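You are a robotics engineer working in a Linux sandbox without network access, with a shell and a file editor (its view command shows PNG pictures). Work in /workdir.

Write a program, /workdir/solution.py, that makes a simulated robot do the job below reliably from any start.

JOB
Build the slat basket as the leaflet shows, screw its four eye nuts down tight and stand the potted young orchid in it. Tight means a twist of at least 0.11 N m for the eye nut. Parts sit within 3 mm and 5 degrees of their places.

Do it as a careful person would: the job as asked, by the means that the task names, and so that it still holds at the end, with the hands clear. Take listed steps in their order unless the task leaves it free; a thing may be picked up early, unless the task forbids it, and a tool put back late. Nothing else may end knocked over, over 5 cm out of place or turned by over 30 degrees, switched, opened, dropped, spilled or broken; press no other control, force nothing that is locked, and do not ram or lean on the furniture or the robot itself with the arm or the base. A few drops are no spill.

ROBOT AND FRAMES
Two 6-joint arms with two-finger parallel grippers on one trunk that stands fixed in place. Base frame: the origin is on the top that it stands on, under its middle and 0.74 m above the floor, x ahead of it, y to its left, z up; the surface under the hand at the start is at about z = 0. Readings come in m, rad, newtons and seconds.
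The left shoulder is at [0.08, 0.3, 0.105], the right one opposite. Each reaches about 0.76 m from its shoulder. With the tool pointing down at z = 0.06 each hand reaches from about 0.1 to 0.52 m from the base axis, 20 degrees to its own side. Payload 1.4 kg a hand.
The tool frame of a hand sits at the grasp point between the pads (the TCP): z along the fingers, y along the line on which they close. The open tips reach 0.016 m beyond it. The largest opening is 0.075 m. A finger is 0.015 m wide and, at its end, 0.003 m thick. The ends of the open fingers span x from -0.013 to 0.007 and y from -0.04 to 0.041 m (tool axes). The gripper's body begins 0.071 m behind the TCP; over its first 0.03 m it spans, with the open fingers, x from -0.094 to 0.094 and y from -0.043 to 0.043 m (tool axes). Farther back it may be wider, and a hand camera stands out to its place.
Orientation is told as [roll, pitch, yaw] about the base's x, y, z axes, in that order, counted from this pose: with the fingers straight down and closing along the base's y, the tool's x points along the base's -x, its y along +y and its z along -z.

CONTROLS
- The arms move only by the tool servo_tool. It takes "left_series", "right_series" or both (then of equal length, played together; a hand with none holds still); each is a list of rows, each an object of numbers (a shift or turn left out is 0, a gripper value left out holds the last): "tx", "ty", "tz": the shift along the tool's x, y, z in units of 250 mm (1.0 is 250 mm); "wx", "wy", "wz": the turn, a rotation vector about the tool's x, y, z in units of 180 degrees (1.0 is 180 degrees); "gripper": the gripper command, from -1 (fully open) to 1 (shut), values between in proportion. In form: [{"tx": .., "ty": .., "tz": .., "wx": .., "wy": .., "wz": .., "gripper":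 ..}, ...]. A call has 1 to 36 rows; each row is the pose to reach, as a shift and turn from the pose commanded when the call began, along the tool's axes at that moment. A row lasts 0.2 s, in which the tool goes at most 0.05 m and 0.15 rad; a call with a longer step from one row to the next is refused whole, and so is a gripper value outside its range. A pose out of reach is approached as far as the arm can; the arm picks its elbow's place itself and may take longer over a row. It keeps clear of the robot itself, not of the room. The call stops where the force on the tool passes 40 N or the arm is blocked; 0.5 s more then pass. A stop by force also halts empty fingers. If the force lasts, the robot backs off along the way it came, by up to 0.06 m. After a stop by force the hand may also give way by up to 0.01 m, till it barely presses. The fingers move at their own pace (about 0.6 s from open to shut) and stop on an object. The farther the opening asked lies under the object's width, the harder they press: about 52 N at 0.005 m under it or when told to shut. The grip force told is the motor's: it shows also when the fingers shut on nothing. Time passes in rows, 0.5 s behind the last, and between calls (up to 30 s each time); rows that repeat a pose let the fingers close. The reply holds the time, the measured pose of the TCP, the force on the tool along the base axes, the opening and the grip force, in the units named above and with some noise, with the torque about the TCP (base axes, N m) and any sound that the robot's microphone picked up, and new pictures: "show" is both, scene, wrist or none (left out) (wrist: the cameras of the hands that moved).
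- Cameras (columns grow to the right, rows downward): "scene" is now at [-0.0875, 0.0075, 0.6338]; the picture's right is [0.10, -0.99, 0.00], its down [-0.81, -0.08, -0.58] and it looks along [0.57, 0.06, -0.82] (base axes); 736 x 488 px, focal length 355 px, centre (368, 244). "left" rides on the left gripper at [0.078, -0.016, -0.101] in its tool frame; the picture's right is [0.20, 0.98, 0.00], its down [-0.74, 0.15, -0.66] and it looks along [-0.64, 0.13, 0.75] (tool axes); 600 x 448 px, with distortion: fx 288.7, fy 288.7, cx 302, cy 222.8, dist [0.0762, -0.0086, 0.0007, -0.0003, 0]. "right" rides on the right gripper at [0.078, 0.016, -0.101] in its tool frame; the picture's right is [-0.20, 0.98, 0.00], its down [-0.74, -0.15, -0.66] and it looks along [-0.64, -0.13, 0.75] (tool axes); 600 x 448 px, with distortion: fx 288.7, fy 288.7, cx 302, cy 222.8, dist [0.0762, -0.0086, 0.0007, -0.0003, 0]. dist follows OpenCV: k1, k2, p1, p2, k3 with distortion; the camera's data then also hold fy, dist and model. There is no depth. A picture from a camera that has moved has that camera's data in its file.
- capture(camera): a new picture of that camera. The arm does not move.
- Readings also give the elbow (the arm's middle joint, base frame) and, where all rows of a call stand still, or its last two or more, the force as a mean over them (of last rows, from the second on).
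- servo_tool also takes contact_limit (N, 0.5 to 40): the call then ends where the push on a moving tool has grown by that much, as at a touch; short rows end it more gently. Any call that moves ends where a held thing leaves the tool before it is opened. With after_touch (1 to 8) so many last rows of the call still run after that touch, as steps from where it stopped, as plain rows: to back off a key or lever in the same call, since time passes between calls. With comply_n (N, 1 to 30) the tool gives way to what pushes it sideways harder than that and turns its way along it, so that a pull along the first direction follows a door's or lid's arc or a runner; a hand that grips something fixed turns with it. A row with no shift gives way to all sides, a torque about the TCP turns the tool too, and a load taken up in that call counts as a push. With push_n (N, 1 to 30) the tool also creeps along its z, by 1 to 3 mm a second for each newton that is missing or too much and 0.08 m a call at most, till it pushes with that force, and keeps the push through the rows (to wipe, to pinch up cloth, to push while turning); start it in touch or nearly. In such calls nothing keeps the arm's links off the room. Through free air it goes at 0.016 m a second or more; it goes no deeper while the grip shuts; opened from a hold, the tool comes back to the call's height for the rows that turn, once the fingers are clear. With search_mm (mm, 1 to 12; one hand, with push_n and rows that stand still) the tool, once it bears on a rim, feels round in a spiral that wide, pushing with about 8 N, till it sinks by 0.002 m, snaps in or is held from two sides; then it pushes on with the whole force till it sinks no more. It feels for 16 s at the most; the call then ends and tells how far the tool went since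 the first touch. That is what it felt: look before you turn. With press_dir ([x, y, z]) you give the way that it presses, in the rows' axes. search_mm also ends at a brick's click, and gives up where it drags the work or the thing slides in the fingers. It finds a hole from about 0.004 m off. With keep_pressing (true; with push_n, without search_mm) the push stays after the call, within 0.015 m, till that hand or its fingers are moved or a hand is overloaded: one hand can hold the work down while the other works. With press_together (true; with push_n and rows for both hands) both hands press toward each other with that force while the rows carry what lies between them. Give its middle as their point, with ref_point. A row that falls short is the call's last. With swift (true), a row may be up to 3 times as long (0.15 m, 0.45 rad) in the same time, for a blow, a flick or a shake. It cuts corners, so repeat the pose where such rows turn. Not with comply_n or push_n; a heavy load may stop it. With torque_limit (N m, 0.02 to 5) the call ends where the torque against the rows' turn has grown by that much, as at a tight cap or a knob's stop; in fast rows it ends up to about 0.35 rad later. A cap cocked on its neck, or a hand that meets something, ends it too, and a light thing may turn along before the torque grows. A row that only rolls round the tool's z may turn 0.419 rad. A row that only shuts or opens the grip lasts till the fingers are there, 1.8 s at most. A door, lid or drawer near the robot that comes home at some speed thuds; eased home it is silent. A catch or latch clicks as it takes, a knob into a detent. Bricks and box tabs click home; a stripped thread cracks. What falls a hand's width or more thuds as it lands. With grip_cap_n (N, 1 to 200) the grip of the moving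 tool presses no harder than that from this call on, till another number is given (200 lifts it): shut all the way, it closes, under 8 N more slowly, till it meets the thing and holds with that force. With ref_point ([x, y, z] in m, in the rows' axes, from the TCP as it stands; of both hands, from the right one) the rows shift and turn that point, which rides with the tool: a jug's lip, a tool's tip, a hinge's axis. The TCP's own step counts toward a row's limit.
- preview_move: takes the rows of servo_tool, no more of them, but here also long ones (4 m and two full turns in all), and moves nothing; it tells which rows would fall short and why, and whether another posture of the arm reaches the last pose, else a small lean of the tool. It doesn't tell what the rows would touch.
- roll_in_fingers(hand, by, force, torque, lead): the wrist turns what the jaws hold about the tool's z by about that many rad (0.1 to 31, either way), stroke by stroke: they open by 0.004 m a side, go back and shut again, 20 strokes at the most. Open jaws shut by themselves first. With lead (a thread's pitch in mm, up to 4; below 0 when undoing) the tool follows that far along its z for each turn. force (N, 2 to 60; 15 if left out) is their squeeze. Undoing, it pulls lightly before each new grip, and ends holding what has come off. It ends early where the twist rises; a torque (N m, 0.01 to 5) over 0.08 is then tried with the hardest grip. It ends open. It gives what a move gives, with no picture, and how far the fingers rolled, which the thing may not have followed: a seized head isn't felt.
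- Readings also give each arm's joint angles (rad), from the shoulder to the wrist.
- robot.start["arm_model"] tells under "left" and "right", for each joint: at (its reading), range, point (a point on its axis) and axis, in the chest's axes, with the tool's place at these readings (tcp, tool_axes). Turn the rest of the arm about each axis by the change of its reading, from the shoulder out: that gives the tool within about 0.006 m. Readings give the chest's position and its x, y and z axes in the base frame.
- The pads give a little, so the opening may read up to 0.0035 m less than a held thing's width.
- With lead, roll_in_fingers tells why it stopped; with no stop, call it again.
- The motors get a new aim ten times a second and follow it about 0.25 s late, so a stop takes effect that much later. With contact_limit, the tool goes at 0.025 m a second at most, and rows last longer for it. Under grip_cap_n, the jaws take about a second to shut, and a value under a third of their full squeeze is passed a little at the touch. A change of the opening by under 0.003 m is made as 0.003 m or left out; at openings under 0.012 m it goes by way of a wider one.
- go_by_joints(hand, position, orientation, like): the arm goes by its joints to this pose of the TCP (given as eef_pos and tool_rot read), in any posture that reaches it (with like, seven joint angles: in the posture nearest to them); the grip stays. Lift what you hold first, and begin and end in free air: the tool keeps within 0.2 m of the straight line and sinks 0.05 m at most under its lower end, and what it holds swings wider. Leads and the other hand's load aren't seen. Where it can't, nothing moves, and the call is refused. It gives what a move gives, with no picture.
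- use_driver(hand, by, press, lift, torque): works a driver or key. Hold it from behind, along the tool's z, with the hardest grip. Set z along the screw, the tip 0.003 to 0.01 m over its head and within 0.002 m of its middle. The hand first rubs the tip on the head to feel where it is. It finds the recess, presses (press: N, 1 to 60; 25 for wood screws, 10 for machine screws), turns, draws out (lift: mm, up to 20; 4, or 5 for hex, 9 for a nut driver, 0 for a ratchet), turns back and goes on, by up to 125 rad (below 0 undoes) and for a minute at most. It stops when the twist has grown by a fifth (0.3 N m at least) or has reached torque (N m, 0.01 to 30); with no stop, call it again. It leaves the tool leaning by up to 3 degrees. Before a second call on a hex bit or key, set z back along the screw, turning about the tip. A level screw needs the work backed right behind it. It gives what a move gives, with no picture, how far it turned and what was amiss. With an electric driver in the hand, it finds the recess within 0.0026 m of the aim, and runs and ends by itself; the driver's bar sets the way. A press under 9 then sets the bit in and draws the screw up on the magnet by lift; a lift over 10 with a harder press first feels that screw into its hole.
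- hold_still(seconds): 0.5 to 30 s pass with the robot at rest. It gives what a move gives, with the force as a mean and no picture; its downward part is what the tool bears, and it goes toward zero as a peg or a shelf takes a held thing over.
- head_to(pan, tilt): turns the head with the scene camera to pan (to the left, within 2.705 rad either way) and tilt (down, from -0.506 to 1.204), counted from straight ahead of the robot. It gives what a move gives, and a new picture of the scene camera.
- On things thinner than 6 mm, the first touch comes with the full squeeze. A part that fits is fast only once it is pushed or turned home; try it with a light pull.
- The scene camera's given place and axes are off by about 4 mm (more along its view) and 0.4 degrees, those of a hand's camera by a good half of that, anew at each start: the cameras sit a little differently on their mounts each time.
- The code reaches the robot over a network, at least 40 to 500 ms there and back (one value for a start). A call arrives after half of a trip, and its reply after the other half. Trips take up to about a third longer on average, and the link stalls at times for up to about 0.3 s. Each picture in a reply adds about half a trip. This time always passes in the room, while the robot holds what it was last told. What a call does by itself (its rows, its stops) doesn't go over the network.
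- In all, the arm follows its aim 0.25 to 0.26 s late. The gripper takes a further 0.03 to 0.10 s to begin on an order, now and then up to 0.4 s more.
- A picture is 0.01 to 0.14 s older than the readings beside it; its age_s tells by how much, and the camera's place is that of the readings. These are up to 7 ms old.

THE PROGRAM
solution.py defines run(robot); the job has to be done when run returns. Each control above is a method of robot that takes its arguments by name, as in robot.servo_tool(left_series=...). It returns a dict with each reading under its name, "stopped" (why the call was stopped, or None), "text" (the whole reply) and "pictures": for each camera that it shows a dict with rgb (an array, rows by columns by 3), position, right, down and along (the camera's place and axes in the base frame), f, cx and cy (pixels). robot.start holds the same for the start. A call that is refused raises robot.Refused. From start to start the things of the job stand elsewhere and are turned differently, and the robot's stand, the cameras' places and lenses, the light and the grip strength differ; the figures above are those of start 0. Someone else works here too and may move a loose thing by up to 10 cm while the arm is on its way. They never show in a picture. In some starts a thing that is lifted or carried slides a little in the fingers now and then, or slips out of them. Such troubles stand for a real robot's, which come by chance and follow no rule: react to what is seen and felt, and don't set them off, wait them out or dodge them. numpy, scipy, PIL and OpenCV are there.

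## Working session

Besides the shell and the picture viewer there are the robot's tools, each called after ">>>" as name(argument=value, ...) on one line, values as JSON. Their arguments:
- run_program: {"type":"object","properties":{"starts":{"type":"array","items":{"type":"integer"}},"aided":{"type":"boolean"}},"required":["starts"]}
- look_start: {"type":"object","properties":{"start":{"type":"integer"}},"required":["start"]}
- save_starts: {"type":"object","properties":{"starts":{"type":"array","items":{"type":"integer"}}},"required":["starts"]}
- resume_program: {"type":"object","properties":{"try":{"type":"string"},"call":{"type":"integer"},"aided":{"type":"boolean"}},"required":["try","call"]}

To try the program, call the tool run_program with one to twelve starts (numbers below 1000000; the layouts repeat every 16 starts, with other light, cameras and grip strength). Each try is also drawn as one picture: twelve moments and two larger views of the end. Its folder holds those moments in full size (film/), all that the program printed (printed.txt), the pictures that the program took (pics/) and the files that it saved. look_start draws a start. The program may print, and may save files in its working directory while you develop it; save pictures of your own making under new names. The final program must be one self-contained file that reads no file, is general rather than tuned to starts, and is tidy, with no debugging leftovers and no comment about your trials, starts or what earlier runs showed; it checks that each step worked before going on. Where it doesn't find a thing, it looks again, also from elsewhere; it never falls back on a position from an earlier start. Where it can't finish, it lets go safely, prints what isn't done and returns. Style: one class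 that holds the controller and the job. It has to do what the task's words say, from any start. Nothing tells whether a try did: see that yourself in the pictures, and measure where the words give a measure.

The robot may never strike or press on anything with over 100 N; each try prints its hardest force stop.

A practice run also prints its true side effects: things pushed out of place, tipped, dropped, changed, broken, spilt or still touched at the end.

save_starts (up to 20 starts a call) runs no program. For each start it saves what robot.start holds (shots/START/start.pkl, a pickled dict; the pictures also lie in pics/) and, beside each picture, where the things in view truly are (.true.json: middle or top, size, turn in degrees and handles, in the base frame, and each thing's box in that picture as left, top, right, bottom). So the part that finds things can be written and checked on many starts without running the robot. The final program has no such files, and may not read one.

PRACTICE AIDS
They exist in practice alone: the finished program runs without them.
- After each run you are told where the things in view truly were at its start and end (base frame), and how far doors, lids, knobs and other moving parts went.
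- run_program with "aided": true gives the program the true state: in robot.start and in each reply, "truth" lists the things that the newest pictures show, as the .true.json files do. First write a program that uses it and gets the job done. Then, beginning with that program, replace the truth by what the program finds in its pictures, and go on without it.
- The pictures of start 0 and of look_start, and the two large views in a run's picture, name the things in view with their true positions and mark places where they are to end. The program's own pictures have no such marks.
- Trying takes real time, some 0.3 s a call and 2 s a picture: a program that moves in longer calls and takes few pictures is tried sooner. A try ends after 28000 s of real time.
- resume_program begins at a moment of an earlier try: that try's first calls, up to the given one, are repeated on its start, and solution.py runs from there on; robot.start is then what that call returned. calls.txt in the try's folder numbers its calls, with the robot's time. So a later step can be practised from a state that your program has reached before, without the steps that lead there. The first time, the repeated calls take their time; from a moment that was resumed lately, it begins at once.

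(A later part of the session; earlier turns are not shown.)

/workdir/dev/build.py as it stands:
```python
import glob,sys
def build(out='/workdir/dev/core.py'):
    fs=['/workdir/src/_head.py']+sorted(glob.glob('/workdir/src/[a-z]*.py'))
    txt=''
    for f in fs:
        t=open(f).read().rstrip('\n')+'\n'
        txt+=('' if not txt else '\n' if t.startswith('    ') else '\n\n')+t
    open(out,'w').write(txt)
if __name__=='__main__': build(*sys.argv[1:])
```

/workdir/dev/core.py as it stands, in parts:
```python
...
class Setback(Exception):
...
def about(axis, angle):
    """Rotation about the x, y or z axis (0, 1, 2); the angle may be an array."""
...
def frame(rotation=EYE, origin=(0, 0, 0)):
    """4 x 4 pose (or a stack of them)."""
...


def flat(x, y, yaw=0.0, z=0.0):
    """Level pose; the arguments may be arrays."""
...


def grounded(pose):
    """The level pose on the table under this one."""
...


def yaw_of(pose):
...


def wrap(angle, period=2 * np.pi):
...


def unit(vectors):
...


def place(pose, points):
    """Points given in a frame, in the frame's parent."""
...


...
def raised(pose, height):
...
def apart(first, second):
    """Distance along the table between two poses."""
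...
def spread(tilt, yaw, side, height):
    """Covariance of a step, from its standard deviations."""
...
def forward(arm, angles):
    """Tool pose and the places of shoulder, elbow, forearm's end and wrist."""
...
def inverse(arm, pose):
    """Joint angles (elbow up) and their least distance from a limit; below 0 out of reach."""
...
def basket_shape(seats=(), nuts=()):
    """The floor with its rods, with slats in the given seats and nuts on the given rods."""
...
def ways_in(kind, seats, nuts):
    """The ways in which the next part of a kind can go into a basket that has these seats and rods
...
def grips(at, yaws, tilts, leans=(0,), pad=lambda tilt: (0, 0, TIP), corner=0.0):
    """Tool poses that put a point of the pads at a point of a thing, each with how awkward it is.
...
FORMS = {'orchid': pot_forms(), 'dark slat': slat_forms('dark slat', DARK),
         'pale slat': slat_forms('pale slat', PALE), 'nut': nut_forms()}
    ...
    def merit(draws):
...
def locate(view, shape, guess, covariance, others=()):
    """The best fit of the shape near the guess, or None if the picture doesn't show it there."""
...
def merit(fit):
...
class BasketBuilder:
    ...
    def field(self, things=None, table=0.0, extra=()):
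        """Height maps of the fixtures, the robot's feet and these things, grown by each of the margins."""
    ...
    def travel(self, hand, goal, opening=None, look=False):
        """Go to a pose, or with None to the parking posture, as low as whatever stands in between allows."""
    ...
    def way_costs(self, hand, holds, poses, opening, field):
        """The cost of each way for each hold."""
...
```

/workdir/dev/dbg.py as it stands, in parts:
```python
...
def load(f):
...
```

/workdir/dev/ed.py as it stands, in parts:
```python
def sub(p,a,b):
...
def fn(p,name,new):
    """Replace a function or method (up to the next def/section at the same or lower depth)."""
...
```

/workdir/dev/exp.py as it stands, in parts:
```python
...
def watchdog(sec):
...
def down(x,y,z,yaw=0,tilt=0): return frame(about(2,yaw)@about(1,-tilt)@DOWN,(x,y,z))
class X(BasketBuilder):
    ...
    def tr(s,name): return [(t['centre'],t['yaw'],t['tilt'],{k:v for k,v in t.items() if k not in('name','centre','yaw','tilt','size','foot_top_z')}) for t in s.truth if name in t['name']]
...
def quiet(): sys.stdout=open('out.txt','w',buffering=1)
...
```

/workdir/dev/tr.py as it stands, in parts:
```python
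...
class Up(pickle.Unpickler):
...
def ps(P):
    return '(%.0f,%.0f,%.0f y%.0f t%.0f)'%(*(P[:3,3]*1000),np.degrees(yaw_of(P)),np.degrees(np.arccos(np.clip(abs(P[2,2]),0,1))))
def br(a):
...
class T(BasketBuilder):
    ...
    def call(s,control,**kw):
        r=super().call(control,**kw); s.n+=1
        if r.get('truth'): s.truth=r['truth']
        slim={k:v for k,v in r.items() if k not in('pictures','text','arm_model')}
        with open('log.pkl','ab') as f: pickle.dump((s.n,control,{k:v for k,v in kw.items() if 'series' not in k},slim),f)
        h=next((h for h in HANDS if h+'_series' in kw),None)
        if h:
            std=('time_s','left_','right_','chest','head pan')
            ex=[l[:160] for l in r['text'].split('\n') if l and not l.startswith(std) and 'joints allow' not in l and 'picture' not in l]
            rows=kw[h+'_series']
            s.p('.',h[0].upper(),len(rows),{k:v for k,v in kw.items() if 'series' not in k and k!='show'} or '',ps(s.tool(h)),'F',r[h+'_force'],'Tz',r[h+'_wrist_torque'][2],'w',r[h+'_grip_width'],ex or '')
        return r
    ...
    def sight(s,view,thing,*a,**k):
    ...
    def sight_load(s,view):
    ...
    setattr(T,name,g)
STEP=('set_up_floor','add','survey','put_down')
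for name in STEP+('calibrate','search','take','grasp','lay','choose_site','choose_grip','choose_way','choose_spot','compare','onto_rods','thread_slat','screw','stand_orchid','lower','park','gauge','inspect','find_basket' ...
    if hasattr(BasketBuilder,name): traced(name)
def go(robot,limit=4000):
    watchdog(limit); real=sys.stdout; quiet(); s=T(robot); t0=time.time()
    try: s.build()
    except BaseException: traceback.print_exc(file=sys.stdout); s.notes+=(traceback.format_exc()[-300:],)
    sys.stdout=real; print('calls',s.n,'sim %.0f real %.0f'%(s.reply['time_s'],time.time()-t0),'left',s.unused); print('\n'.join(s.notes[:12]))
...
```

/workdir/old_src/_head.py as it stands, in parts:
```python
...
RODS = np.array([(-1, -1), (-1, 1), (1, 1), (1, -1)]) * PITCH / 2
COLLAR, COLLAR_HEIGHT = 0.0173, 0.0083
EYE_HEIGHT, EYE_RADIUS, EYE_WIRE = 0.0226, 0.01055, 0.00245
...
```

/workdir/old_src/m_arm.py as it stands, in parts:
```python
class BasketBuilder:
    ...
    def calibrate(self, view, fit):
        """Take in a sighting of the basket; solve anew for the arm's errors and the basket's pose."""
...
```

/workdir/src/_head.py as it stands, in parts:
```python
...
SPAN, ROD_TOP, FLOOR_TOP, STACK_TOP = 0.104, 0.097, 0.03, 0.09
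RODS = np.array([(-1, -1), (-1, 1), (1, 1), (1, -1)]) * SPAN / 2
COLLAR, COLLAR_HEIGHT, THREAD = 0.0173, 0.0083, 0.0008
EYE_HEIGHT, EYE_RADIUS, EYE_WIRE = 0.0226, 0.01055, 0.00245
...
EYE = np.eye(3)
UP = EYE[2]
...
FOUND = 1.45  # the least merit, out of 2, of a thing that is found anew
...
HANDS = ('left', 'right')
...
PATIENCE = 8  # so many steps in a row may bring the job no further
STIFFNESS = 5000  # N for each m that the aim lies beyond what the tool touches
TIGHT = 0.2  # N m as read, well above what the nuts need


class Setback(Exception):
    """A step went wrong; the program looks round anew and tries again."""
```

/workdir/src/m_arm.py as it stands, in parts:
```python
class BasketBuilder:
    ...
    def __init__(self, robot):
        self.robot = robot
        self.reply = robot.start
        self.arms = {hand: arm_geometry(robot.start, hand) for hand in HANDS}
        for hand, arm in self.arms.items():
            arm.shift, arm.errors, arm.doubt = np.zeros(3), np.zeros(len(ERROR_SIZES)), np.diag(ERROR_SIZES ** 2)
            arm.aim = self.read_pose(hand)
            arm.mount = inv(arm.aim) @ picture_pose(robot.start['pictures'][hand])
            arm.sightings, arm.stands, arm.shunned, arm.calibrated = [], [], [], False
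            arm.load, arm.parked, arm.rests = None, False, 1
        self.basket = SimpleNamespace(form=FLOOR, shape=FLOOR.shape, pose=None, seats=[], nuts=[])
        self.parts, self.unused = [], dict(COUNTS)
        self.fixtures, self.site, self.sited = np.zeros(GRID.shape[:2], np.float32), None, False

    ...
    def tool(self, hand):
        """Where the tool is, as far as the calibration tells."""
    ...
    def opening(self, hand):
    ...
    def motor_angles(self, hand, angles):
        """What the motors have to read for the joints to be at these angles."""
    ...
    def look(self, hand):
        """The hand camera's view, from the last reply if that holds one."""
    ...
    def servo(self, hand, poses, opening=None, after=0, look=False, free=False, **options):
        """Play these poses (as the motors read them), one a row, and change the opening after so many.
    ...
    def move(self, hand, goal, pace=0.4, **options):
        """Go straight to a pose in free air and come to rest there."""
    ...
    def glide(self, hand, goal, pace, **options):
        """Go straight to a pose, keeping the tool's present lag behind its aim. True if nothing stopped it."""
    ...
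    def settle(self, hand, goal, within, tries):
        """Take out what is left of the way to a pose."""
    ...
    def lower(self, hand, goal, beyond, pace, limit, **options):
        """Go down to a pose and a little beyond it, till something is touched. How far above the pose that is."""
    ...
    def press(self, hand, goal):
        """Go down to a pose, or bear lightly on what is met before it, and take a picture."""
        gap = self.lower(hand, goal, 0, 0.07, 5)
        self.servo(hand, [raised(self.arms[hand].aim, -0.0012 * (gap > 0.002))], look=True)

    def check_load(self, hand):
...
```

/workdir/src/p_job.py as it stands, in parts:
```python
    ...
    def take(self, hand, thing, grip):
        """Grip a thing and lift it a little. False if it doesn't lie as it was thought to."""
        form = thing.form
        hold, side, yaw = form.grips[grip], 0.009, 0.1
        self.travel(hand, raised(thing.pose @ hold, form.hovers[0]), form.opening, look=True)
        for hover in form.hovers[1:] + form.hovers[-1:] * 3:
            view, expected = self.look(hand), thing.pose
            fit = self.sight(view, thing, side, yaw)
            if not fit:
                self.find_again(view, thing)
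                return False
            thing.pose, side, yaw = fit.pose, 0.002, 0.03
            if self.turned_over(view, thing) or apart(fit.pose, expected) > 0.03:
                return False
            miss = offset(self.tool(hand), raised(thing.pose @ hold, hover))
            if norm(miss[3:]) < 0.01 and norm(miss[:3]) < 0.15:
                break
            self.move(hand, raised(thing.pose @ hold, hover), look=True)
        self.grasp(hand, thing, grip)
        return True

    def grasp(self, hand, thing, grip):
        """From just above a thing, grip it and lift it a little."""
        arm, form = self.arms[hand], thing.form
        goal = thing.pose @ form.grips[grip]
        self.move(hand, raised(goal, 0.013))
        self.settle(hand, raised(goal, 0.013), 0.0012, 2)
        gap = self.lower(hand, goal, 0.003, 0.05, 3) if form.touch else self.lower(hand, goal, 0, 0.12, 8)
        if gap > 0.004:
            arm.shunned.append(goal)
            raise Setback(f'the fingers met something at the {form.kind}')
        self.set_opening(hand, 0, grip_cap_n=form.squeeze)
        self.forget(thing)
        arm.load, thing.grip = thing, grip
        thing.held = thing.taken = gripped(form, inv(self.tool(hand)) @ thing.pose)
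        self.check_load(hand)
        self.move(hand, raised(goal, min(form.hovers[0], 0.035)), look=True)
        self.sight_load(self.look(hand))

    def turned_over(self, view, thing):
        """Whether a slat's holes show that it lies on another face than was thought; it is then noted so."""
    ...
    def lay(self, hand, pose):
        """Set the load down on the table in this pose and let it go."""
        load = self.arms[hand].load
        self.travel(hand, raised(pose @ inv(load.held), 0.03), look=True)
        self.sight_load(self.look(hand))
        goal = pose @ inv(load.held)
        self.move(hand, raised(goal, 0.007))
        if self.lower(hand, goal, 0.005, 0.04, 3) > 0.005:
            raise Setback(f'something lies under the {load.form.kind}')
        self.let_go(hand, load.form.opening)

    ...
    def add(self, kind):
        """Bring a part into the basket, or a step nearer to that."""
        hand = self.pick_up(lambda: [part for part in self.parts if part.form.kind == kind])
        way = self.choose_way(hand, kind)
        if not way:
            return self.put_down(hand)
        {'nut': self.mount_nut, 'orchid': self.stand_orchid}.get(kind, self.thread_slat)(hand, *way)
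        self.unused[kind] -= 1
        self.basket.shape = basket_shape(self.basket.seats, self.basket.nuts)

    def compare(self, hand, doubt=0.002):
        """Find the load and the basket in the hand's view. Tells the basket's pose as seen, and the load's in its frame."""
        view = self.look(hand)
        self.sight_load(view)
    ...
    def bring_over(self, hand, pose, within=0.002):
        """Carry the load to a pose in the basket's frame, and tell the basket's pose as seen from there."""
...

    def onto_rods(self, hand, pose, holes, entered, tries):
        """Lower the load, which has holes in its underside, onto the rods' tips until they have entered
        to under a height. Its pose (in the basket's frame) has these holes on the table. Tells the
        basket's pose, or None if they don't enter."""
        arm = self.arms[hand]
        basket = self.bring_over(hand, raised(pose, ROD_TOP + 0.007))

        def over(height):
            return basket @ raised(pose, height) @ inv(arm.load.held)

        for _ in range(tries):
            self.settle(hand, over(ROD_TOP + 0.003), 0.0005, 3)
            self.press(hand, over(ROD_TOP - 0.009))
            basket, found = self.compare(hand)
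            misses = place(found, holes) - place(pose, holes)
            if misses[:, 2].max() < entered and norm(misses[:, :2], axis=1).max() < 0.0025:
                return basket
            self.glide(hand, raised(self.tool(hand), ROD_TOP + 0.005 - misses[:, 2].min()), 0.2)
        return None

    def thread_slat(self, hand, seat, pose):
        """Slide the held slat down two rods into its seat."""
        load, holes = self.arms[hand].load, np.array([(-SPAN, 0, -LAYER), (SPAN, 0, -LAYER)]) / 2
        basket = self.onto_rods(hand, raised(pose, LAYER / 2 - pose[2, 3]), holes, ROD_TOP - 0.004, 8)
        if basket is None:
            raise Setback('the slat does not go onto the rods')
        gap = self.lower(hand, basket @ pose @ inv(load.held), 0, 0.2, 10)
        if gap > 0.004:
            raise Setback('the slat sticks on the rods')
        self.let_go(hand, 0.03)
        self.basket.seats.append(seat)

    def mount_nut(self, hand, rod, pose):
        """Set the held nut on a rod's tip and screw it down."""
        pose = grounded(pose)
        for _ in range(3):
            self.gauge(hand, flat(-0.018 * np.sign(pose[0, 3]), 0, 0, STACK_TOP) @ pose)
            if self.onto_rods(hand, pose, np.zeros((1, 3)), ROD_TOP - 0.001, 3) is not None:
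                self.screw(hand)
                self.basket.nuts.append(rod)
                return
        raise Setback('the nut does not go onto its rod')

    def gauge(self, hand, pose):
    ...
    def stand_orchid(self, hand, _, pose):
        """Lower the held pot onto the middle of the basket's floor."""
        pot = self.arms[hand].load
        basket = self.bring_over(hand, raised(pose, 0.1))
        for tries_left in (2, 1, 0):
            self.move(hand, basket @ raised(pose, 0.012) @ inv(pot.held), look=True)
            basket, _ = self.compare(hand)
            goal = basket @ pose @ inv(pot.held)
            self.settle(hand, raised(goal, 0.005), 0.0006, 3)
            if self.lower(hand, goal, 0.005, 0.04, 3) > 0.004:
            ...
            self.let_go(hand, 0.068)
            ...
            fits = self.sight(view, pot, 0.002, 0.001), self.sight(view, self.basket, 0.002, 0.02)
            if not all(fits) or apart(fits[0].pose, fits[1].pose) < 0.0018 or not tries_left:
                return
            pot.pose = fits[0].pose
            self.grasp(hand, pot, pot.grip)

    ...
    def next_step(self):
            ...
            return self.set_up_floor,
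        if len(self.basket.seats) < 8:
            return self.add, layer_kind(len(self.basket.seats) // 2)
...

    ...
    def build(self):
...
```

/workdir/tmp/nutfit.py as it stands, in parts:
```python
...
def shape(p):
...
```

View /workdir/tmp/o.png

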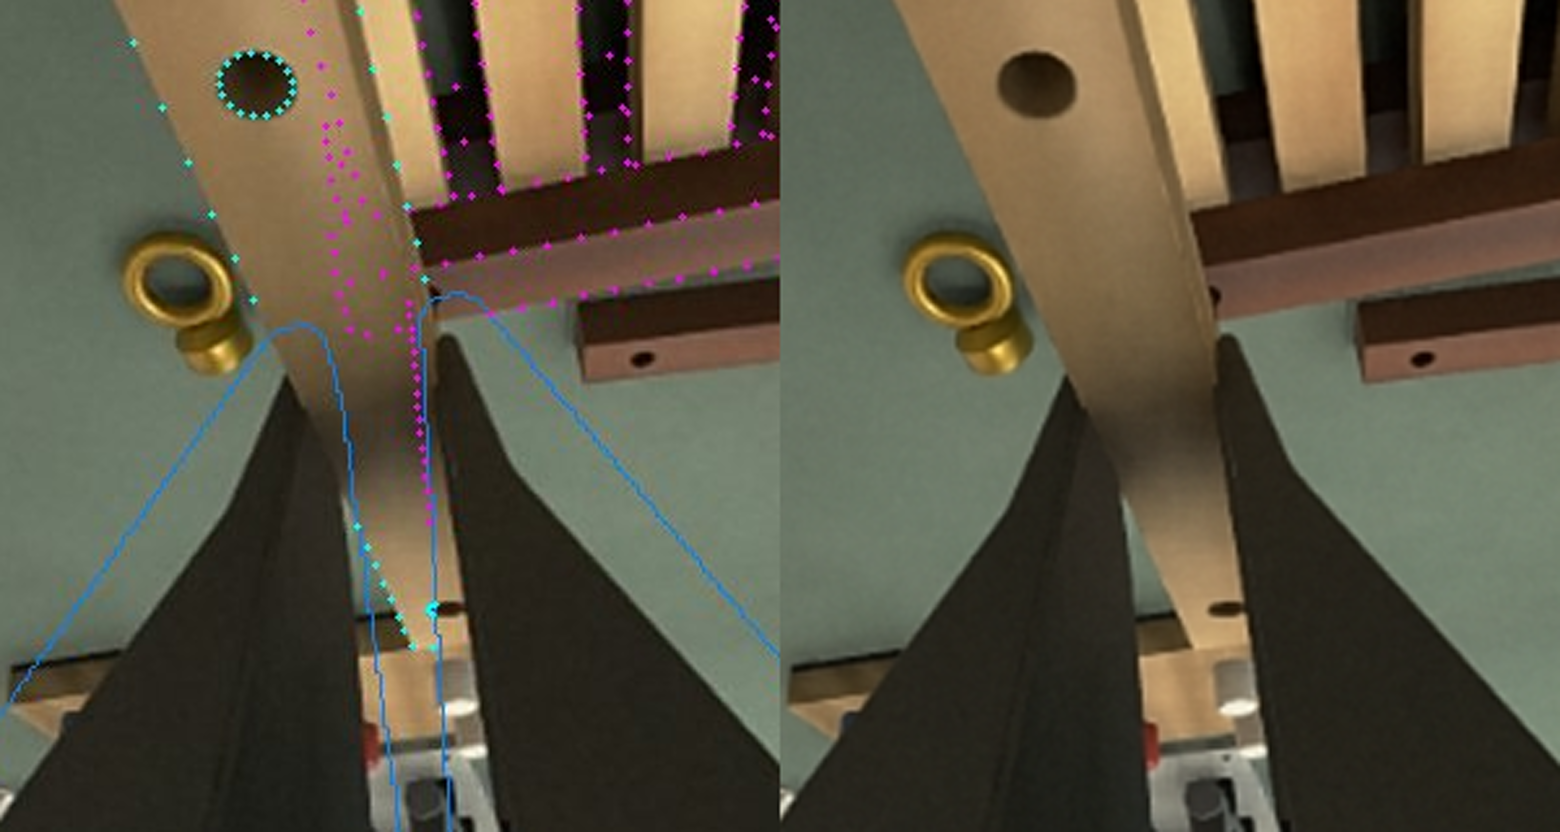

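```bash
cd /workdir; W=130 tmp/lg 030_start18 89 116 all | grep -v -e '> compare' -e sight -e '< lower'; W=150 tmp/lg 030_start18 140 260 | grep -e '< compare' -e '!!' -e '> add' -e '> thread' -e '> take' -e '> lay'| cut -c1-110
```

```text
  89  278.7    . R 17  (265,-34,129 y-90 t20) F [-0.4, 0.6, -0.6] Tz -0.01 w 0.015 
  89  278.7    < compare [(214,-31,2 y91 t0) (1,-52,113 y-0 t0)] cpu 1.5
  90  281.6    . R 1  (265,-36,123 y-89 t20) F [-0.3, 0.6, 0.8] Tz -0.01 w 0.015 
  91  282.9    . R 1  (265,-36,123 y-89 t20) F [-1.1, -0.6, -0.7] Tz 0.02 w 0.015 
  91  282.9    > lower right (265,-36,111 y-89 t20) 0 0.0700 5
  92  284.6     . R 4 {'contact_limit': 5} (265,-36,119 y-89 t20) F [-0.2, -0.5, -0.3] Tz -0.01 w 0.015 ["stopped in row 4 (right 
  93  286.1     . R 3 {'contact_limit': 5} (265,-36,119 y-89 t20) F [0.5, 0.6, 0.1] Tz -0.02 w 0.015 ["stopped in row 2 (right han
  94  287.2    . R 1  (265,-36,119 y-89 t20) F [-1.0, -0.9, 2.0] Tz 0.01 w 0.015 
  94  287.2    < compare [(215,-31,2 y90 t0) (-0,-52,103 y0 t0)] cpu 0.9
  95  289.6    . R 1  (265,-36,124 y-89 t20) F [-0.5, 0.0, 0.7] Tz 0.01 w 0.015 
  96  290.8    . R 1  (267,-37,123 y-89 t20) F [-0.8, -0.4, 0.1] Tz 0.03 w 0.015 
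  97  292.0    . R 1  (266,-37,123 y-89 t20) F [-0.4, 0.4, -0.2] Tz -0.01 w 0.015 
  97  292.0    > lower right (266,-37,111 y-89 t20) 0 0.0700 5
  98  293.6     . R 4 {'contact_limit': 5} (266,-37,119 y-89 t20) F [0.0, -0.9, -0.7] Tz -0.02 w 0.015 ["stopped in row 3 (right h
  99  295.0     . R 3 {'contact_limit': 5} (266,-37,119 y-89 t20) F [-0.2, -0.3, 0.7] Tz 0.02 w 0.015 ["stopped in row 2 (right ha
 100  296.3    . R 1  (266,-36,119 y-89 t20) F [0.1, 0.3, 2.6] Tz 0.03 w 0.015 
 100  296.3    < compare [(214,-31,2 y91 t0) (-1,-53,104 y-0 t0)] cpu 1.5
 101  299.2    . R 1  (266,-36,123 y-89 t20) F [-0.2, -0.3, 0.0] Tz 0.01 w 0.015 
 102  300.4    . R 1  (266,-36,123 y-89 t20) F [-1.0, -0.3, -0.8] Tz 0.01 w 0.015 
 103  301.6    . R 1  (265,-37,123 y-89 t20) F [1.1, 0.6, 0.1] Tz -0.05 w 0.015 
 104  302.8    . R 1  (266,-37,123 y-89 t20) F [-0.4, -0.1, -0.3] Tz -0.04 w 0.015 
 104  302.8    > lower right (266,-36,111 y-89 t20) 0 0.0700 5
 105  304.4     . R 4 {'contact_limit': 5} (266,-37,119 y-89 t20) F [-1.0, -0.6, -1.3] Tz -0.01 w 0.015 ["stopped in row 4 (right 
 106  306.1     . R 3 {'contact_limit': 5} (266,-36,119 y-89 t20) F [0.5, 0.4, 0.3] Tz -0.03 w 0.015 ["stopped in row 3 (right han
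 107  307.4    . R 1  (266,-36,119 y-89 t20) F [0.0, -0.7, 5.2] Tz -0.01 w 0.015 
 107  307.4    < compare [(214,-31,2 y91 t0) (-1,-53,104 y-0 t0)] cpu 1.1
 108  310.0    . R 1  (267,-37,124 y-89 t20) F [-1.5, -1.1, -0.9] Tz 0.02 w 0.015 
 109  311.2    . R 1  (266,-37,122 y-89 t20) F [1.3, 0.4, -0.4] Tz -0.03 w 0.015 
 109  311.2    > lower right (266,-36,110 y-89 t20) 0 0.0700 5
 110  312.8     . R 4 {'contact_limit': 5} (266,-36,119 y-89 t20) F [-1.0, -0.4, -1.6] Tz -0.05 w 0.015 ["stopped in row 3 (right 
 111  314.3     . R 3 {'contact_limit': 5} (265,-36,119 y-89 t20) F [-0.1, -0.1, -0.9] Tz 0.03 w 0.015 ["stopped in row 2 (right h
 112  315.6    . R 1  (265,-35,119 y-89 t20) F [0.4, -0.5, 2.1] Tz 0.03 w 0.015 
 112  315.6    < compare [(214,-31,2 y91 t0) (-1,-52,104 y0 t0)] cpu 1.3
 113  318.4    . R 1  (265,-36,123 y-89 t20) F [0.2, 0.7, -0.9] Tz 0.03 w 0.015 
 113  318.4    > lower right (265,-36,111 y-89 t20) 0 0.0700 5
 114  320.2     . R 4 {'contact_limit': 5} (265,-36,119 y-89 t20) F [-0.8, -1.1, -0.6] Tz 0.04 w 0.015 ["stopped in row 4 (right h
 115  321.7     . R 3 {'contact_limit': 5} (265,-36,119 y-89 t20) F [-0.7, -0.4, -0.5] Tz 0.01 w 0.015 ["stopped in row 2 (right h
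 116  322.9    . R 1  (265,-36,119 y-89 t20) F [-0.1, -0.6, 3.6] Tz 0.04 w 0.015 
 116  322.9    < compare [(214,-31,2 y91 t0) (-1,-52,104 y-0 t0)] cpu 1.1
 142  370.6 > add pale slat
 142  370.6  > take right pale slat(343,-146,8 y43 t0) 10
 147  387.5  > thread_slat right [1 -1] (0,-52,52 y-0 t0)
 148  391.4    < compare [(214,-30,2 y91 t0) (-7,-56,112 y-1 t0)] cpu 1.1
 149  394.1    < compare [(213,-30,2 y91 t0) (-2,-54,110 y-0 t0)] cpu 1.0
 150  396.7    < compare [(214,-30,2 y91 t0) (-2,-54,109 y-0 t0)] cpu 1.2
 155  405.5    < compare [(214,-30,2 y91 t0) (-1,-51,104 y0 t0)] cpu 1.5
 161  415.2    < compare [(215,-31,2 y91 t0) (-0,-53,103 y0 t0)] cpu 0.8
 166  423.1    < compare [(214,-30,2 y91 t0) (-2,-52,104 y0 t0)] cpu 2.0
 171  432.2    < compare [(214,-30,2 y91 t0) (-1,-53,104 y-0 t0)] cpu 1.2
 176  440.6    < compare [(215,-31,2 y91 t0) (-2,-52,104 y0 t0)] cpu 1.2
 180  447.5    < compare [(215,-30,1 y91 t0) (-2,-52,104 y-0 t0)] cpu 1.3
 185  455.9    < compare [(214,-30,2 y91 t0) (-2,-53,104 y-0 t0)] cpu 0.7
 191  464.9    < compare [(214,-30,2 y91 t0) (-1,-53,103 y-0 t0)] cpu 1.4
 192  467.8   !! Setback the slat does not go onto the rods
 192  467.8  > lay right (443,-227,8 y20 t0)
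 198  483.4 > add pale slat
 198  483.4  > take right pale slat(443,-227,8 y20 t0) 10
 204  500.8  > thread_slat right [1 -1] (0,-52,52 y0 t0)
 205  505.5    < compare [(214,-29,2 y91 t0) (-7,-55,114 y-1 t0)] cpu 1.9
 206  509.1    < compare [(214,-29,2 y91 t0) (-2,-52,113 y-0 t0)] cpu 1.0
 207  511.7    < compare [(214,-30,2 y91 t0) (-2,-52,113 y-0 t0)] cpu 1.0
 210  517.2    < compare [(215,-30,2 y91 t0) (-0,-53,95 y0 t0)] cpu 1.0
 212  522.9 > add dark slat
 212  522.9  > take right dark slat(170,94,8 y175 t0) 25
 217  536.0  > thread_slat right [2 -1] (-52,0,68 y90 t0)
 218  540.4    < compare [(217,-31,-0 y91 t0) (-52,2,115 y90 t0)] cpu 1.1
 223  548.7    < compare [(216,-31,0 y90 t0) (-53,-1,95 y90 t0)] cpu 1.2
 225  553.9 > add dark slat
 225  553.9  > take left dark slat(501,50,8 y81 t0) 24
 234  574.8  > thread_slat left [2 1] (52,0,68 y90 t0)
 235  580.1    < compare [(216,-31,-0 y90 t0) (52,2,117 y90 t1)] cpu 2.3
 238  586.7    < compare [(216,-31,0 y90 t0) (52,1,95 y90 t0)] cpu 1.2
 240  592.0 > add pale slat
 240  592.0  > take right pale slat(512,-550,8 y149 t0) 25
 247  609.1  > thread_slat right [3 1] (0,52,82 y180 t0)
 248  616.2    < compare [(215,-30,1 y90 t0) (-1,52,113 y180 t1)] cpu 1.3
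 254  625.8    < compare [(215,-30,1 y91 t0) (-1,52,96 y180 t0)] cpu 1.4
 256  630.8 > add pale slat
 256  630.8  > take right pale slat(171,-202,8 y94 t0) 14
```

```bash
cd /workdir; grep -H -e 'left the tool' -e 'not in the fingers' runs/02[7-9]*/out.txt runs/030*/out.txt | cut -c1-200; W=200 tmp/lg 030_start19 168 177 all;  W=170 tmp/lg 030_start21 372 384 | cut -c1-190
```

```text
runs/030_start19/out.txt: 176  412.8    . L 21  (300,-112,111 y-173 t34) F [1.8, -2.8, 1.3] Tz -0.01 w 0.0 ['heard: thud', 'stopped in row 5 (left hand): the held thing left the tool; the commanded po
runs/030_start19/out.txt: 176  412.8    !! Setback the nut is not in the fingers
runs/030_start19/out.txt:Setback: the nut is not in the fingers.
runs/030_start19/out.txt: 226  527.6   !! Setback the nut is not in the fingers
runs/030_start19/out.txt:Setback: the nut is not in the fingers.
runs/030_start20/out.txt: 320  787.5   !! Setback the nut is not in the fingers
runs/030_start20/out.txt:Setback: the nut is not in the fingers.
runs/030_start21/out.txt: 371  924.6   !! Setback the nut is not in the fingers
runs/030_start21/out.txt:Setback: the nut is not in the fingers.
 168  396.9    . R 16  (316,-295,493 y-178 t85) F [-0.3, -1.0, 1.6] Tz 0.02 w 0.0298 
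 169  401.2   . L 18  (258,-149,46 y180 t47) F [0.1, 0.3, 0.6] Tz 0.01 w 0.045 
 169  401.2   sight nut n117 e0.72 c0.91 s16.8(289,-161,15 y-93 t77) moved [  2.7 -10.3   5.2] TRUE d(7.2,-4.0) z6.0 yaw-93 tilt103
 170  403.5   . L 3  (261,-158,51 y177 t47) F [-1.0, 1.6, 0.5] Tz 0.01 w 0.045 
 170  403.5   sight nut n118 e0.66 c0.90 s0.4(290,-161,16 y-93 t77) moved [ 0.6 -0.2  0.5] TRUE d(7.9,-4.2) z6.0 yaw-93 tilt103
 170  403.5   > grasp left nut~(290,-161,16 y-93 t77) 0
 171  404.9    . L 2  (261,-158,36 y177 t47) F [-0.2, -0.9, -0.4] Tz 0.01 w 0.045 
 172  405.7    . L 1  (262,-160,36 y177 t47) F [-0.1, -2.9, -0.2] Tz 0.02 w 0.045 
 172  405.7    > lower left (261,-159,24 y177 t47) 0.0030 0.0500 3
 173  408.0     . L 7 {'contact_limit': 3} (262,-160,23 y177 t47) F [-0.1, -1.0, 0.2] Tz -0.01 w 0.045 ["stopped in row 7 (left hand): the force on the tool changed by as much as was asked; the comman
 173  408.0    < lower -0.0002 cpu 0.0
 174  409.4    . L 3 {'grip_cap_n': 200} (261,-159,23 y177 t47) F [-0.9, 0.5, -0.6] Tz 0.0 w 0.0251 
 175  410.6    . L 3  (261,-159,52 y177 t46) F [0.2, 0.0, -1.2] Tz -0.05 w 0.0251 
 175  410.6    sight_load True [-1.2 -1.2 -1.1] [-0.5  0.9 -1.6]
 175  410.6  < take True cpu 1.9
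 175  410.6  > choose_way left nut
 175  410.6  > put_down left
 175  410.6   > choose_spot left
 175  410.6   < choose_spot [nut (339,112,0 y-14 t0) (339,112,3 y-14 t17)] cpu 0.2
 175  410.6   > lay left (339,112,3 y-14 t17)
 176  412.8    . L 21  (300,-112,111 y-173 t34) F [1.8, -2.8, 1.3] Tz -0.01 w 0.0 ['heard: thud', 'stopped in row 5 (left hand): the held thing left the tool; the commanded pose is now the measured on
 176  412.8    !! Setback the nut is not in the fingers
 177  414.3 . L 3  (301,-112,111 y-173 t34) F [-0.8, 1.2, -0.6] Tz 0.03 w 0.022 
 177  414.3 > survey
 372  926.7 > survey
 374  932.4  > find_basket view
 374  932.4  < find_basket (135,6,0 y-4 t0) cpu 0.8
 374  932.4  parts ['orchid(548,-207,0 y-0 t0)1.77', 'nut~(410,-176,10 y80 t77)1.92', 'nut~(280,-200,10 y-70 t77)1.90'] missing [0, 0, 0, 1]
 374  932.4  > search left
 374  932.4   > calibrate left
 375  939.3   parts ['orchid(548,-207,0 y-0 t0)1.77', 'nut~(410,-176,10 y80 t77)1.92', 'nut~(280,-200,10 y-70 t77)1.90'] missing [0, 0, 0, 1]
 376  943.1   parts ['orchid(548,-207,0 y-0 t0)1.77', 'nut~(410,-176,10 y80 t77)1.92', 'nut~(280,-200,10 y-70 t77)1.90'] missing [0, 0, 0, 1]
 377  946.0   parts ['orchid(548,-207,0 y-0 t0)1.77', 'nut~(410,-176,10 y80 t77)1.92', 'nut~(280,-200,10 y-70 t77)1.90'] missing [0, 0, 0, 1]
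 378  951.4   parts ['orchid(548,-207,0 y-0 t0)1.77', 'nut~(410,-176,10 y80 t77)1.92', 'nut~(280,-200,10 y-70 t77)1.90'] missing [0, 0, 0, 1]
 378  951.4  > search right
 378  951.4   > calibrate right
 380  961.8   parts ['orchid(548,-207,0 y-0 t0)1.77', 'nut~(410,-176,10 y80 t77)1.92', 'nut~(280,-200,10 y-70 t77)1.90'] missing [0, 0, 0, 1]
 381  965.2   parts ['orchid(548,-207,0 y-0 t0)1.77', 'nut~(410,-176,10 y80 t77)1.92', 'nut~(280,-200,10 y-70 t77)1.90'] missing [0, 0, 0, 1]
 382  969.8   parts ['orchid(548,-207,0 y-0 t0)1.77', 'nut~(410,-176,10 y80 t77)1.92', 'nut~(280,-200,10 y-70 t77)1.90', 'nut(243,25,0 y20 t0)1.70'] missing [0, 0, 0, 0]
 382  969.8 > add nut
 382  969.8  > choose_grip [nut~(410,-176,10 y80 t77) nut~(280,-200,10 y-70 t77) nut(243,25,0 y20 t0)]
 382  969.8  < choose_grip [right nut(243,25,0 y20 t0) 0] cpu 0.1
 382  969.8  > take right nut(243,25,0 y20 t0) 0
 383  974.3   sight nut None moved [0. 0. 0.] TRUE d(49.3,-29.8) z108.0 yaw-85 tilt0
 383  974.3   parts ['orchid(548,-207,0 y-0 t0)1.77', 'nut~(410,-176,10 y80 t77)1.92', 'nut~(280,-200,10 y-70 t77)1.90'] missing [0, 0, 0, 1]
 383  974.3   !! Setback the nut is not where it was seen
 383  974.3 > survey
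```

```bash
cd /workdir; for d in runs/028* runs/030*; do echo -n "$d: "; awk '/> onto_rods/{n=0;k=($0~/0.0930/)?"s":"n"} /> lower/{n++} /< onto_rods|not go onto/{printf "%s%d ",k,n}' $d/out.txt; echo; done; cat dev/ed.py; sed -n 1,40p dev/exp.py | grep -n -A8 -e 'def watchdog' -e 'def quiet' | head -30
```

```text
runs/028_start17: s0 s0 s0 s0 s0 s0 s0 
runs/028_start18: 
runs/028_start19: s0 s0 s0 s0 s0 s0 s0 s0 n0 n0 
runs/028_start20: 
runs/030_start18: s1 s1 s2 s8 s8 s8 s8 s1 s1 s1 s1 s2 n2 n2 
runs/030_start19: s1 s1 s1 s1 s1 s1 s1 s2 n1 
runs/030_start20: s1 s1 s1 s1 s1 s1 s1 s1 n1 n1 
runs/030_start21: s1 s1 s1 s3 s1 s1 s1 s1 n1 n3 
def sub(p,a,b):
    s=open('/workdir/'+p).read(); assert s.count(a)==1,(p,s.count(a),a); open('/workdir/'+p,'w').write(s.replace(a,b))
def fn(p,name,new):
    """Replace a function or method (up to the next def/section at the same or lower depth)."""
    import re
    s=open('/workdir/'+p).read(); m=re.search(r'^( *)def %s\('%name,s,re.M); assert m,name
    e=re.search(r'^ {0,%d}(def |# ---|class |[A-Z_]+ = )'%len(m.group(1)),s[m.end():],re.M); j=m.end()+e.start() if e else len(s)
    old=s[m.start():j]; tail=old[len(old.rstrip('\n')):]
    open('/workdir/'+p,'w').write(s[:m.start()]+(new.strip('\n')+tail if new.strip() else '')+s[j:])
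3:def watchdog(sec):
4-    import threading, os, signal
5-    def boom(*a): raise TimeoutError('watchdog')
6-    try: signal.signal(signal.SIGALRM,boom); signal.alarm(int(sec))
7-    except Exception as e: print('no alarm',e)
8-    def kill():
9-        time.sleep(sec+20); print('watchdog kill'); sys.stdout.flush(); os._exit(3)
10-    threading.Thread(target=kill,daemon=True).start()
11-def down(x,y,z,yaw=0,tilt=0): return frame(about(2,yaw)@about(1,-tilt)@DOWN,(x,y,z))
```

```bash
cd /workdir; cp -r src tmp/src_030; cat > tmp/e1.py <<'E'
import sys; sys.path.insert(0,'dev')
from ed import *
P='src/p_job.py'
sub(P,'''        self.grasp(hand, thing, grip)
        return True
''','''        self.grasp(hand, thing, grip)
        self.move(hand, raised(thing.pose @ hold, min(form.hovers[0], 0.035)), look=True)
        self.sight_load(self.look(hand))
        return True
''')
sub(P,'''        self.check_load(hand)
        self.move(hand, raised(goal, min(form.hovers[0], 0.035)), look=True)
        self.sight_load(self.look(hand))

''','''        self.check_load(hand)

''')
sub(P,'"""From just above a thing, grip it and lift it a little."""','"""From just above a thing, grip it."""')
sub(P,'''        self.move(hand, raised(goal, 0.007))
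        if self.lower(hand, goal, 0.005, 0.04, 3) > 0.005:
            raise''','''        self.move(hand, raised(goal, 0.01))
        if self.lower(hand, goal, 0.008, 0.05, 3) > 0.009:
            self.arms[hand].shunned.append(goal)
            raise''')
sub(P,'''        {'nut': self.mount_nut, 'orchid': self.stand_orchid}.get(kind, self.thread_slat)(hand, *way)
        self.unused[kind] -= 1
        self.basket.shape = basket_shape(self.basket.seats, self.basket.nuts)
''','''        {'nut': self.mount_nut, 'orchid': self.stand_orchid}.get(kind, self.thread_slat)(hand, *way)

    def note(self, kind, count=1):
        """Note that the basket has gained a part, or lost one."""
        self.unused[kind] -= count
        self.basket.shape = basket_shape(self.basket.seats, self.basket.nuts)
''')
fn(P,'onto_rods','''
    def onto_rods(self, hand, pose, holes, entered, tries):
        """Lower the load, which has holes in its underside, onto the rods' tips until they have entered
        to under a height. Its pose (in the basket's frame) has these holes on the table. Each new try
        makes up for the misses so far and goes a little to another side. Tells the basket's pose, or
        None if they don't enter."""
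        arm, bias = self.arms[hand], np.zeros(2)
        basket = self.bring_over(hand, raised(pose, ROD_TOP + 0.007))
        for attempt in range(tries):
            aside = bias + 0.0006 * np.sqrt(max(attempt - 1, 0)) * about(2, 2.4 * attempt)[:2, 0]
            goal = basket @ flat(*aside) @ pose @ inv(arm.load.held)
            self.settle(hand, raised(goal, ROD_TOP + 0.003), 0.0005, 3)
            self.press(hand, raised(goal, ROD_TOP - 0.009))
            basket, found = self.compare(hand)
            misses = place(found, holes) - place(pose, holes)
            if misses[:, 2].max() < entered and norm(misses[:, :2], axis=1).max() < 0.0025:
                return basket
            bias = np.clip((bias + aside - misses[:, :2].mean(0)) / 2, -0.002, 0.002)
            self.glide(hand, raised(self.tool(hand), ROD_TOP + 0.005 - misses[:, 2].min()), 0.2)
        return None
''')
sub(P,'''        self.basket.seats.append(seat)
''','''        self.basket.seats.append(seat)
        self.note(load.form.kind)
''')
sub(P,'''                self.screw(hand)
                self.basket.nuts.append(rod)
                return
''','''                self.basket.nuts.append(rod)
                self.note('nut')
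                return self.screw(hand, 0.0)
''')
fn(P,'screw','''
    def screw(self, hand, angle):
        """Turn the held nut, which is this far into a half turn, down until it is tight. While it turns
        the hand bears on it, slanting toward the basket's middle, or the basket would turn along."""
        arm, nut = self.arms[hand], self.arms[hand].load
        axis = self.tool(hand) @ nut.held
        axis = flat(*axis[:2, 3], yaw_of(axis) + angle, axis[2, 3])
        slant = UP - 0.15 * unit((self.basket.pose - axis)[:3, 3] * [1, 1, 0])
        arm.load, self.basket.loose, depth, stops = None, True, 0.004, 0

        def sweep(end, step, sink=0.0):
            angles = np.linspace(angle, end, 2 + int(abs(end - angle) / step))
            tools = frame(EYE, -sink * slant) @ axis @ flat(0, 0, -angles) @ inv(nut.held)
            return list(forward(arm, self.motor_angles(hand, inverse(arm, tools)[0]))[0])

        def bear(end, step, **limit):
            """Turn on to an angle with the aim sunk so deep that the push is right. Tells the twist."""
            nonlocal angle, depth
            rows = sweep(end, step, depth)
            if self.servo(hand, rows[:1] * 2 + rows + rows[-1:], swift=True, **limit):
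                angle = end
                depth *= np.clip(PUSH / max(self.reply[hand + '_force'][2], 1), 0.5, 2.5) ** 0.7
            else:
                angle += wrap(yaw_of(axis) - yaw_of(self.tool(hand) @ nut.held) - angle)
                depth *= 1 if self.twisted() else 0.7
            depth = min(depth, 0.016)
            return self.reply[hand + '_wrist_torque'][2]

        bear(angle, 1)
        for _ in range(24):
            bear(np.pi, 0.25, torque_limit=SEATED)
            stops, twists = stops + 1 if self.twisted() else 0, [0]
            while stops and len(twists) < 4 and max(twists) < TIGHT:
                twists.append(bear(angle + 0.12, 0.04))
            tight = max(twists) > (SEATED if stops < 2 else SEATED / 2)
            if tight or angle > np.pi - 0.3:
                back = [] if tight else sweep(angle - np.pi, 0.42)
                self.servo(hand, sweep(angle, 1) + back, 0.038, after=1, swift=True)
                if tight:
                    self.basket.loose = False
                    return
                angle -= np.pi
                self.servo(hand, sweep(angle, 1), 0)
                if abs(self.opening(hand) - nut.form.width) > 0.002:
                    raise Setback('the fingers missed the eye of the nut')
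        raise Setback('the nut does not come tight')

    def twisted(self):
        """Whether the last move was ended by its limit on the torque."""
        return 'torque' in (self.reply['stopped'] or '')

    def resume_nut(self):
        """Grip the last nut, which was let go before it was tight, and go on screwing it down."""
        basket, form = self.basket, FORMS['nut'][0]
        ways = np.array([poses for _, poses in ways_in('nut', [], set(range(4)) - {basket.nuts[-1]})])
        costs = [self.way_costs(hand, form.holds[:1], basket.pose @ ways, 0.038, self.field(self.parts))[0] for hand in HANDS]
        side, way = np.unravel_index(np.argmin(costs), np.shape(costs))
        hand, start = HANDS[side], raised(ways[way, 1], -0.005)
        self.calibrate(hand)
        self.travel(hand, raised(basket.pose @ start @ form.grips[0], 0.03), 0.038, look=True)
        view = self.look(hand)
        start = self.sight_basket(view, 0.006) @ start
        fits = [locate(view, form.shape, start @ flat(0, 0, -angle), spread(0.02, 0.15, 0.001, 0.002))
                for angle in np.arange(12) * np.pi / 12]
        fit = max(filter(None, fits), key=merit, default=None)
        if not fit or merit(fit) < FOUND:
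            basket.nuts, basket.loose = basket.nuts[:-1], False
            self.note('nut', -1)
            raise Setback('the nut has come off its rod')
        angle = (yaw_of(start) - yaw_of(fit.pose)) % np.pi
        pose = flat(*fit.pose[:2, 3], yaw_of(start) - angle, fit.pose[2, 3])
        self.grasp(hand, SimpleNamespace(form=form, shape=form.shape, pose=pose), 0)
        self.screw(hand, angle)
''')
fn(P,'compare','''
    def sight_basket(self, view, doubt):
        """The basket's pose as a hand's view shows it, within this distance of its known one."""
        fit = self.sight(view, self.basket, doubt, 10 * doubt)
        if not fit:
            raise Setback('the basket is not where it was seen')
        self.site = self.basket.pose = grounded(fit.pose)
        return fit.pose

    def compare(self, hand, doubt=0.002):
        """Find the load and the basket in the hand's view. Tells the basket's pose as seen, and the load's in its frame."""
        view = self.look(hand)
        self.sight_load(view)
        basket = self.sight_basket(view, doubt)
        return basket, inv(basket) @ view.tool @ self.arms[hand].load.held
''')
sub(P,'''            if not all(fits) or apart(fits[0].pose, fits[1].pose) < 0.0018 or not tries_left:
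                return
''','''            if not all(fits) or apart(fits[0].pose, fits[1].pose) < 0.0018 or not tries_left:
                return self.note('orchid')
''')
sub(P,'''        if len(self.basket.seats) < 8:''','''        if self.basket.loose:
            return self.resume_nut,
        if len(self.basket.seats) < 8:''')
sub('src/m_arm.py','seats=[], nuts=[])','seats=[], nuts=[], loose=False)')
sub('src/m_arm.py','-0.0012 * (gap > 0.002)','-0.0016 * (gap > 0.002)')
sub('src/_head.py','''STIFFNESS = 5000  # N for each m that the aim lies beyond what the tool touches
TIGHT = 0.2  # N m as read, well above what the nuts need
''','''PUSH = 26  # N with which a hand bears on a nut
SEATED, TIGHT = 0.13, 0.2  # twists in N m as read: from which a nut is down, and up to which it is turned on
''')
sub('src/_head.py','COLLAR, COLLAR_HEIGHT, THREAD = 0.0173, 0.0083, 0.0008','COLLAR, COLLAR_HEIGHT = 0.0173, 0.0083')
T='dev/tr.py'
sub(T,"STEP=('set_up_floor',","STEP=('resume_nut','set_up_floor',")
sub(T,"return '(%.0f,%.0f,%.0f y%.0f t%.0f)'","return '(%.1f,%.1f,%.1f y%.0f t%.0f)'")
sub(T,'''def go(robot,limit=4000):
    watchdog(limit); real=sys.stdout; quiet(); s=T(robot); t0=time.time()
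    try: s.build()''','''def go(robot,limit=4000,resume=None,cls=None):
    watchdog(limit); real=sys.stdout; quiet(); t0=time.time(); cls=cls or T
    if resume:
        s=cls.__new__(cls); s.__dict__.update(Up(open('/workdir/runs/'+resume,'rb')).load()); s.robot=robot; s.reply={**s.reply,**robot.start,'pictures':{}}; s.notes=()
        s.basket.__dict__.setdefault('loose',False)
    else: s=cls(robot)
    try: s.build()''')
sub(T,"and 'picture' not in l]","and 'picture' not in l and 'stops so far' not in l]")
E
python3 tmp/e1.py && python3 dev/build.py && ls runs/030_start20/st0* | tail -22 | xargs -n1 basename | tr '\n' ' '; grep -n -e '> add' -e '> screw' runs/030_start20/out.txt | tail -12; head -3 runs/030_start20/calls.txt; sed -n 195,199p runs/030_start20/calls.txt | cut -c1-150
```

```text
st0118.pkl st0132.pkl st0147.pkl st0169.pkl st0185.pkl st0190.pkl st0194.pkl st0252.pkl st0261.pkl st0265.pkl st0321.pkl st0323.pkl st0324.pkl st0326.pkl st0327.pkl st0329.pkl st0330.pkl st0332.pkl st0333.pkl st0335.pkl st0336.pkl st0338.pkl 611: 185  451.2 > add nut
640: 194  477.3 > add nut
695: 211  514.5  > screw left
737: 252  621.9 > add nut
772: 265  652.1 > add nut
837: 284  690.7  > screw left
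884: 323  794.4 > add nut
901: 326  806.7 > add nut
918: 329  820.0 > add nut
935: 332  834.3 > add nut
952: 335  848.7 > add nut
969: 338  861.9 > add nut
1 3.3 s servo_tool
2 6.6 s servo_tool
3 8.0 s head_to
195 482.7 s servo_tool
196 486.7 s servo_tool
197 489.1 s servo_tool
198 490.1 s servo_tool
199 491.5 s servo_tool
```

```bash
cd /workdir; cat > solution.py <<'E'
import sys; sys.path.insert(0,'/workdir/dev')
def run(robot):
    from tr import go
    go(robot,330,'030_start20/st0194.pkl')
E
```

```text
(no output)
```

>>> resume_program(try="030_start20", call=194, aided=true)

```text
start 20: the program did not end by itself; ended at 762 s after 107 calls; force stops 0; side effects: none; picture: runs/031_start20/film.png
truly, at the start (base frame, m): slat basket floor middle [0.385, 0.14, 0.049], turned -80.0 degrees; dark slat middle [0.334, 0.369, 0.008], turned -86.0 degrees; dark slat middle [0.375, 0.247, 0.008], turned 175.0 degrees; pale slat middle [0.209, 0.03, 0.008], turned 128.0 degrees; pale slat middle [0.111, -0.115, 0.008], turned 139.0 degrees; dark slat middle [0.456, 0.383, 0.008], turned -86.0 degrees; dark slat middle [0.503, 0.334, 0.008], turned 100.0 degrees; pale slat middle [0.443, -0.227, 0.008], turned 113.0 degrees; pale slat middle [0.449, 0.006, 0.008], turned -24.0 degrees; potted young orchid middle [0.328, -0.227, 0.06], turned -163.0 degrees; eye nut middle [0.225, 0.135, 0.006], turned -138.0 degrees; eye nut middle [0.147, 0.135, 0.006], turned -66.0 degrees; eye nut middle [0.192, 0.217, 0.006], turned -152.0 degrees; blue mister middle [0.401, 0.562, 0.042], turned -90.0 degrees; slat basket leaflet middle [0.644, 0.15, 0.133], turned -90.0 degrees; blue mister middle [0.453, 0.562, 0.042], turned -90.0 degrees
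truly, at the end (base frame, m): slat basket floor middle [0.19, -0.008, 0.049], turned -101.0 degrees; dark slat middle [0.18, -0.058, 0.038], turned 169.0 degrees; dark slat middle [0.2, 0.043, 0.037], turned 169.0 degrees; pale slat middle [0.242, -0.017, 0.053], turned 79.0 degrees; pale slat middle [0.241, -0.018, 0.083], turned 79.0 degrees; dark slat middle [0.181, -0.059, 0.068], turned 169.0 degrees; dark slat middle [0.2, 0.044, 0.067], turned 170.0 degrees; pale slat middle [0.139, 0.002, 0.082], turned 79.0 degrees; pale slat middle [0.14, 0.003, 0.052], turned -101.0 degrees; potted young orchid middle [0.328, -0.227, 0.06], turned -163.0 degrees; eye nut middle [0.225, 0.135, 0.006], turned -138.0 degrees; eye nut middle [0.251, 0.034, 0.111], turned -130.0 degrees; eye nut middle [0.149, 0.053, 0.108], turned 167.0 degrees; eye nut middle [0.192, 0.217, 0.006], turned -152.0 degrees; slat basket leaflet middle [0.644, 0.15, 0.133], turned -90.0 degrees
```

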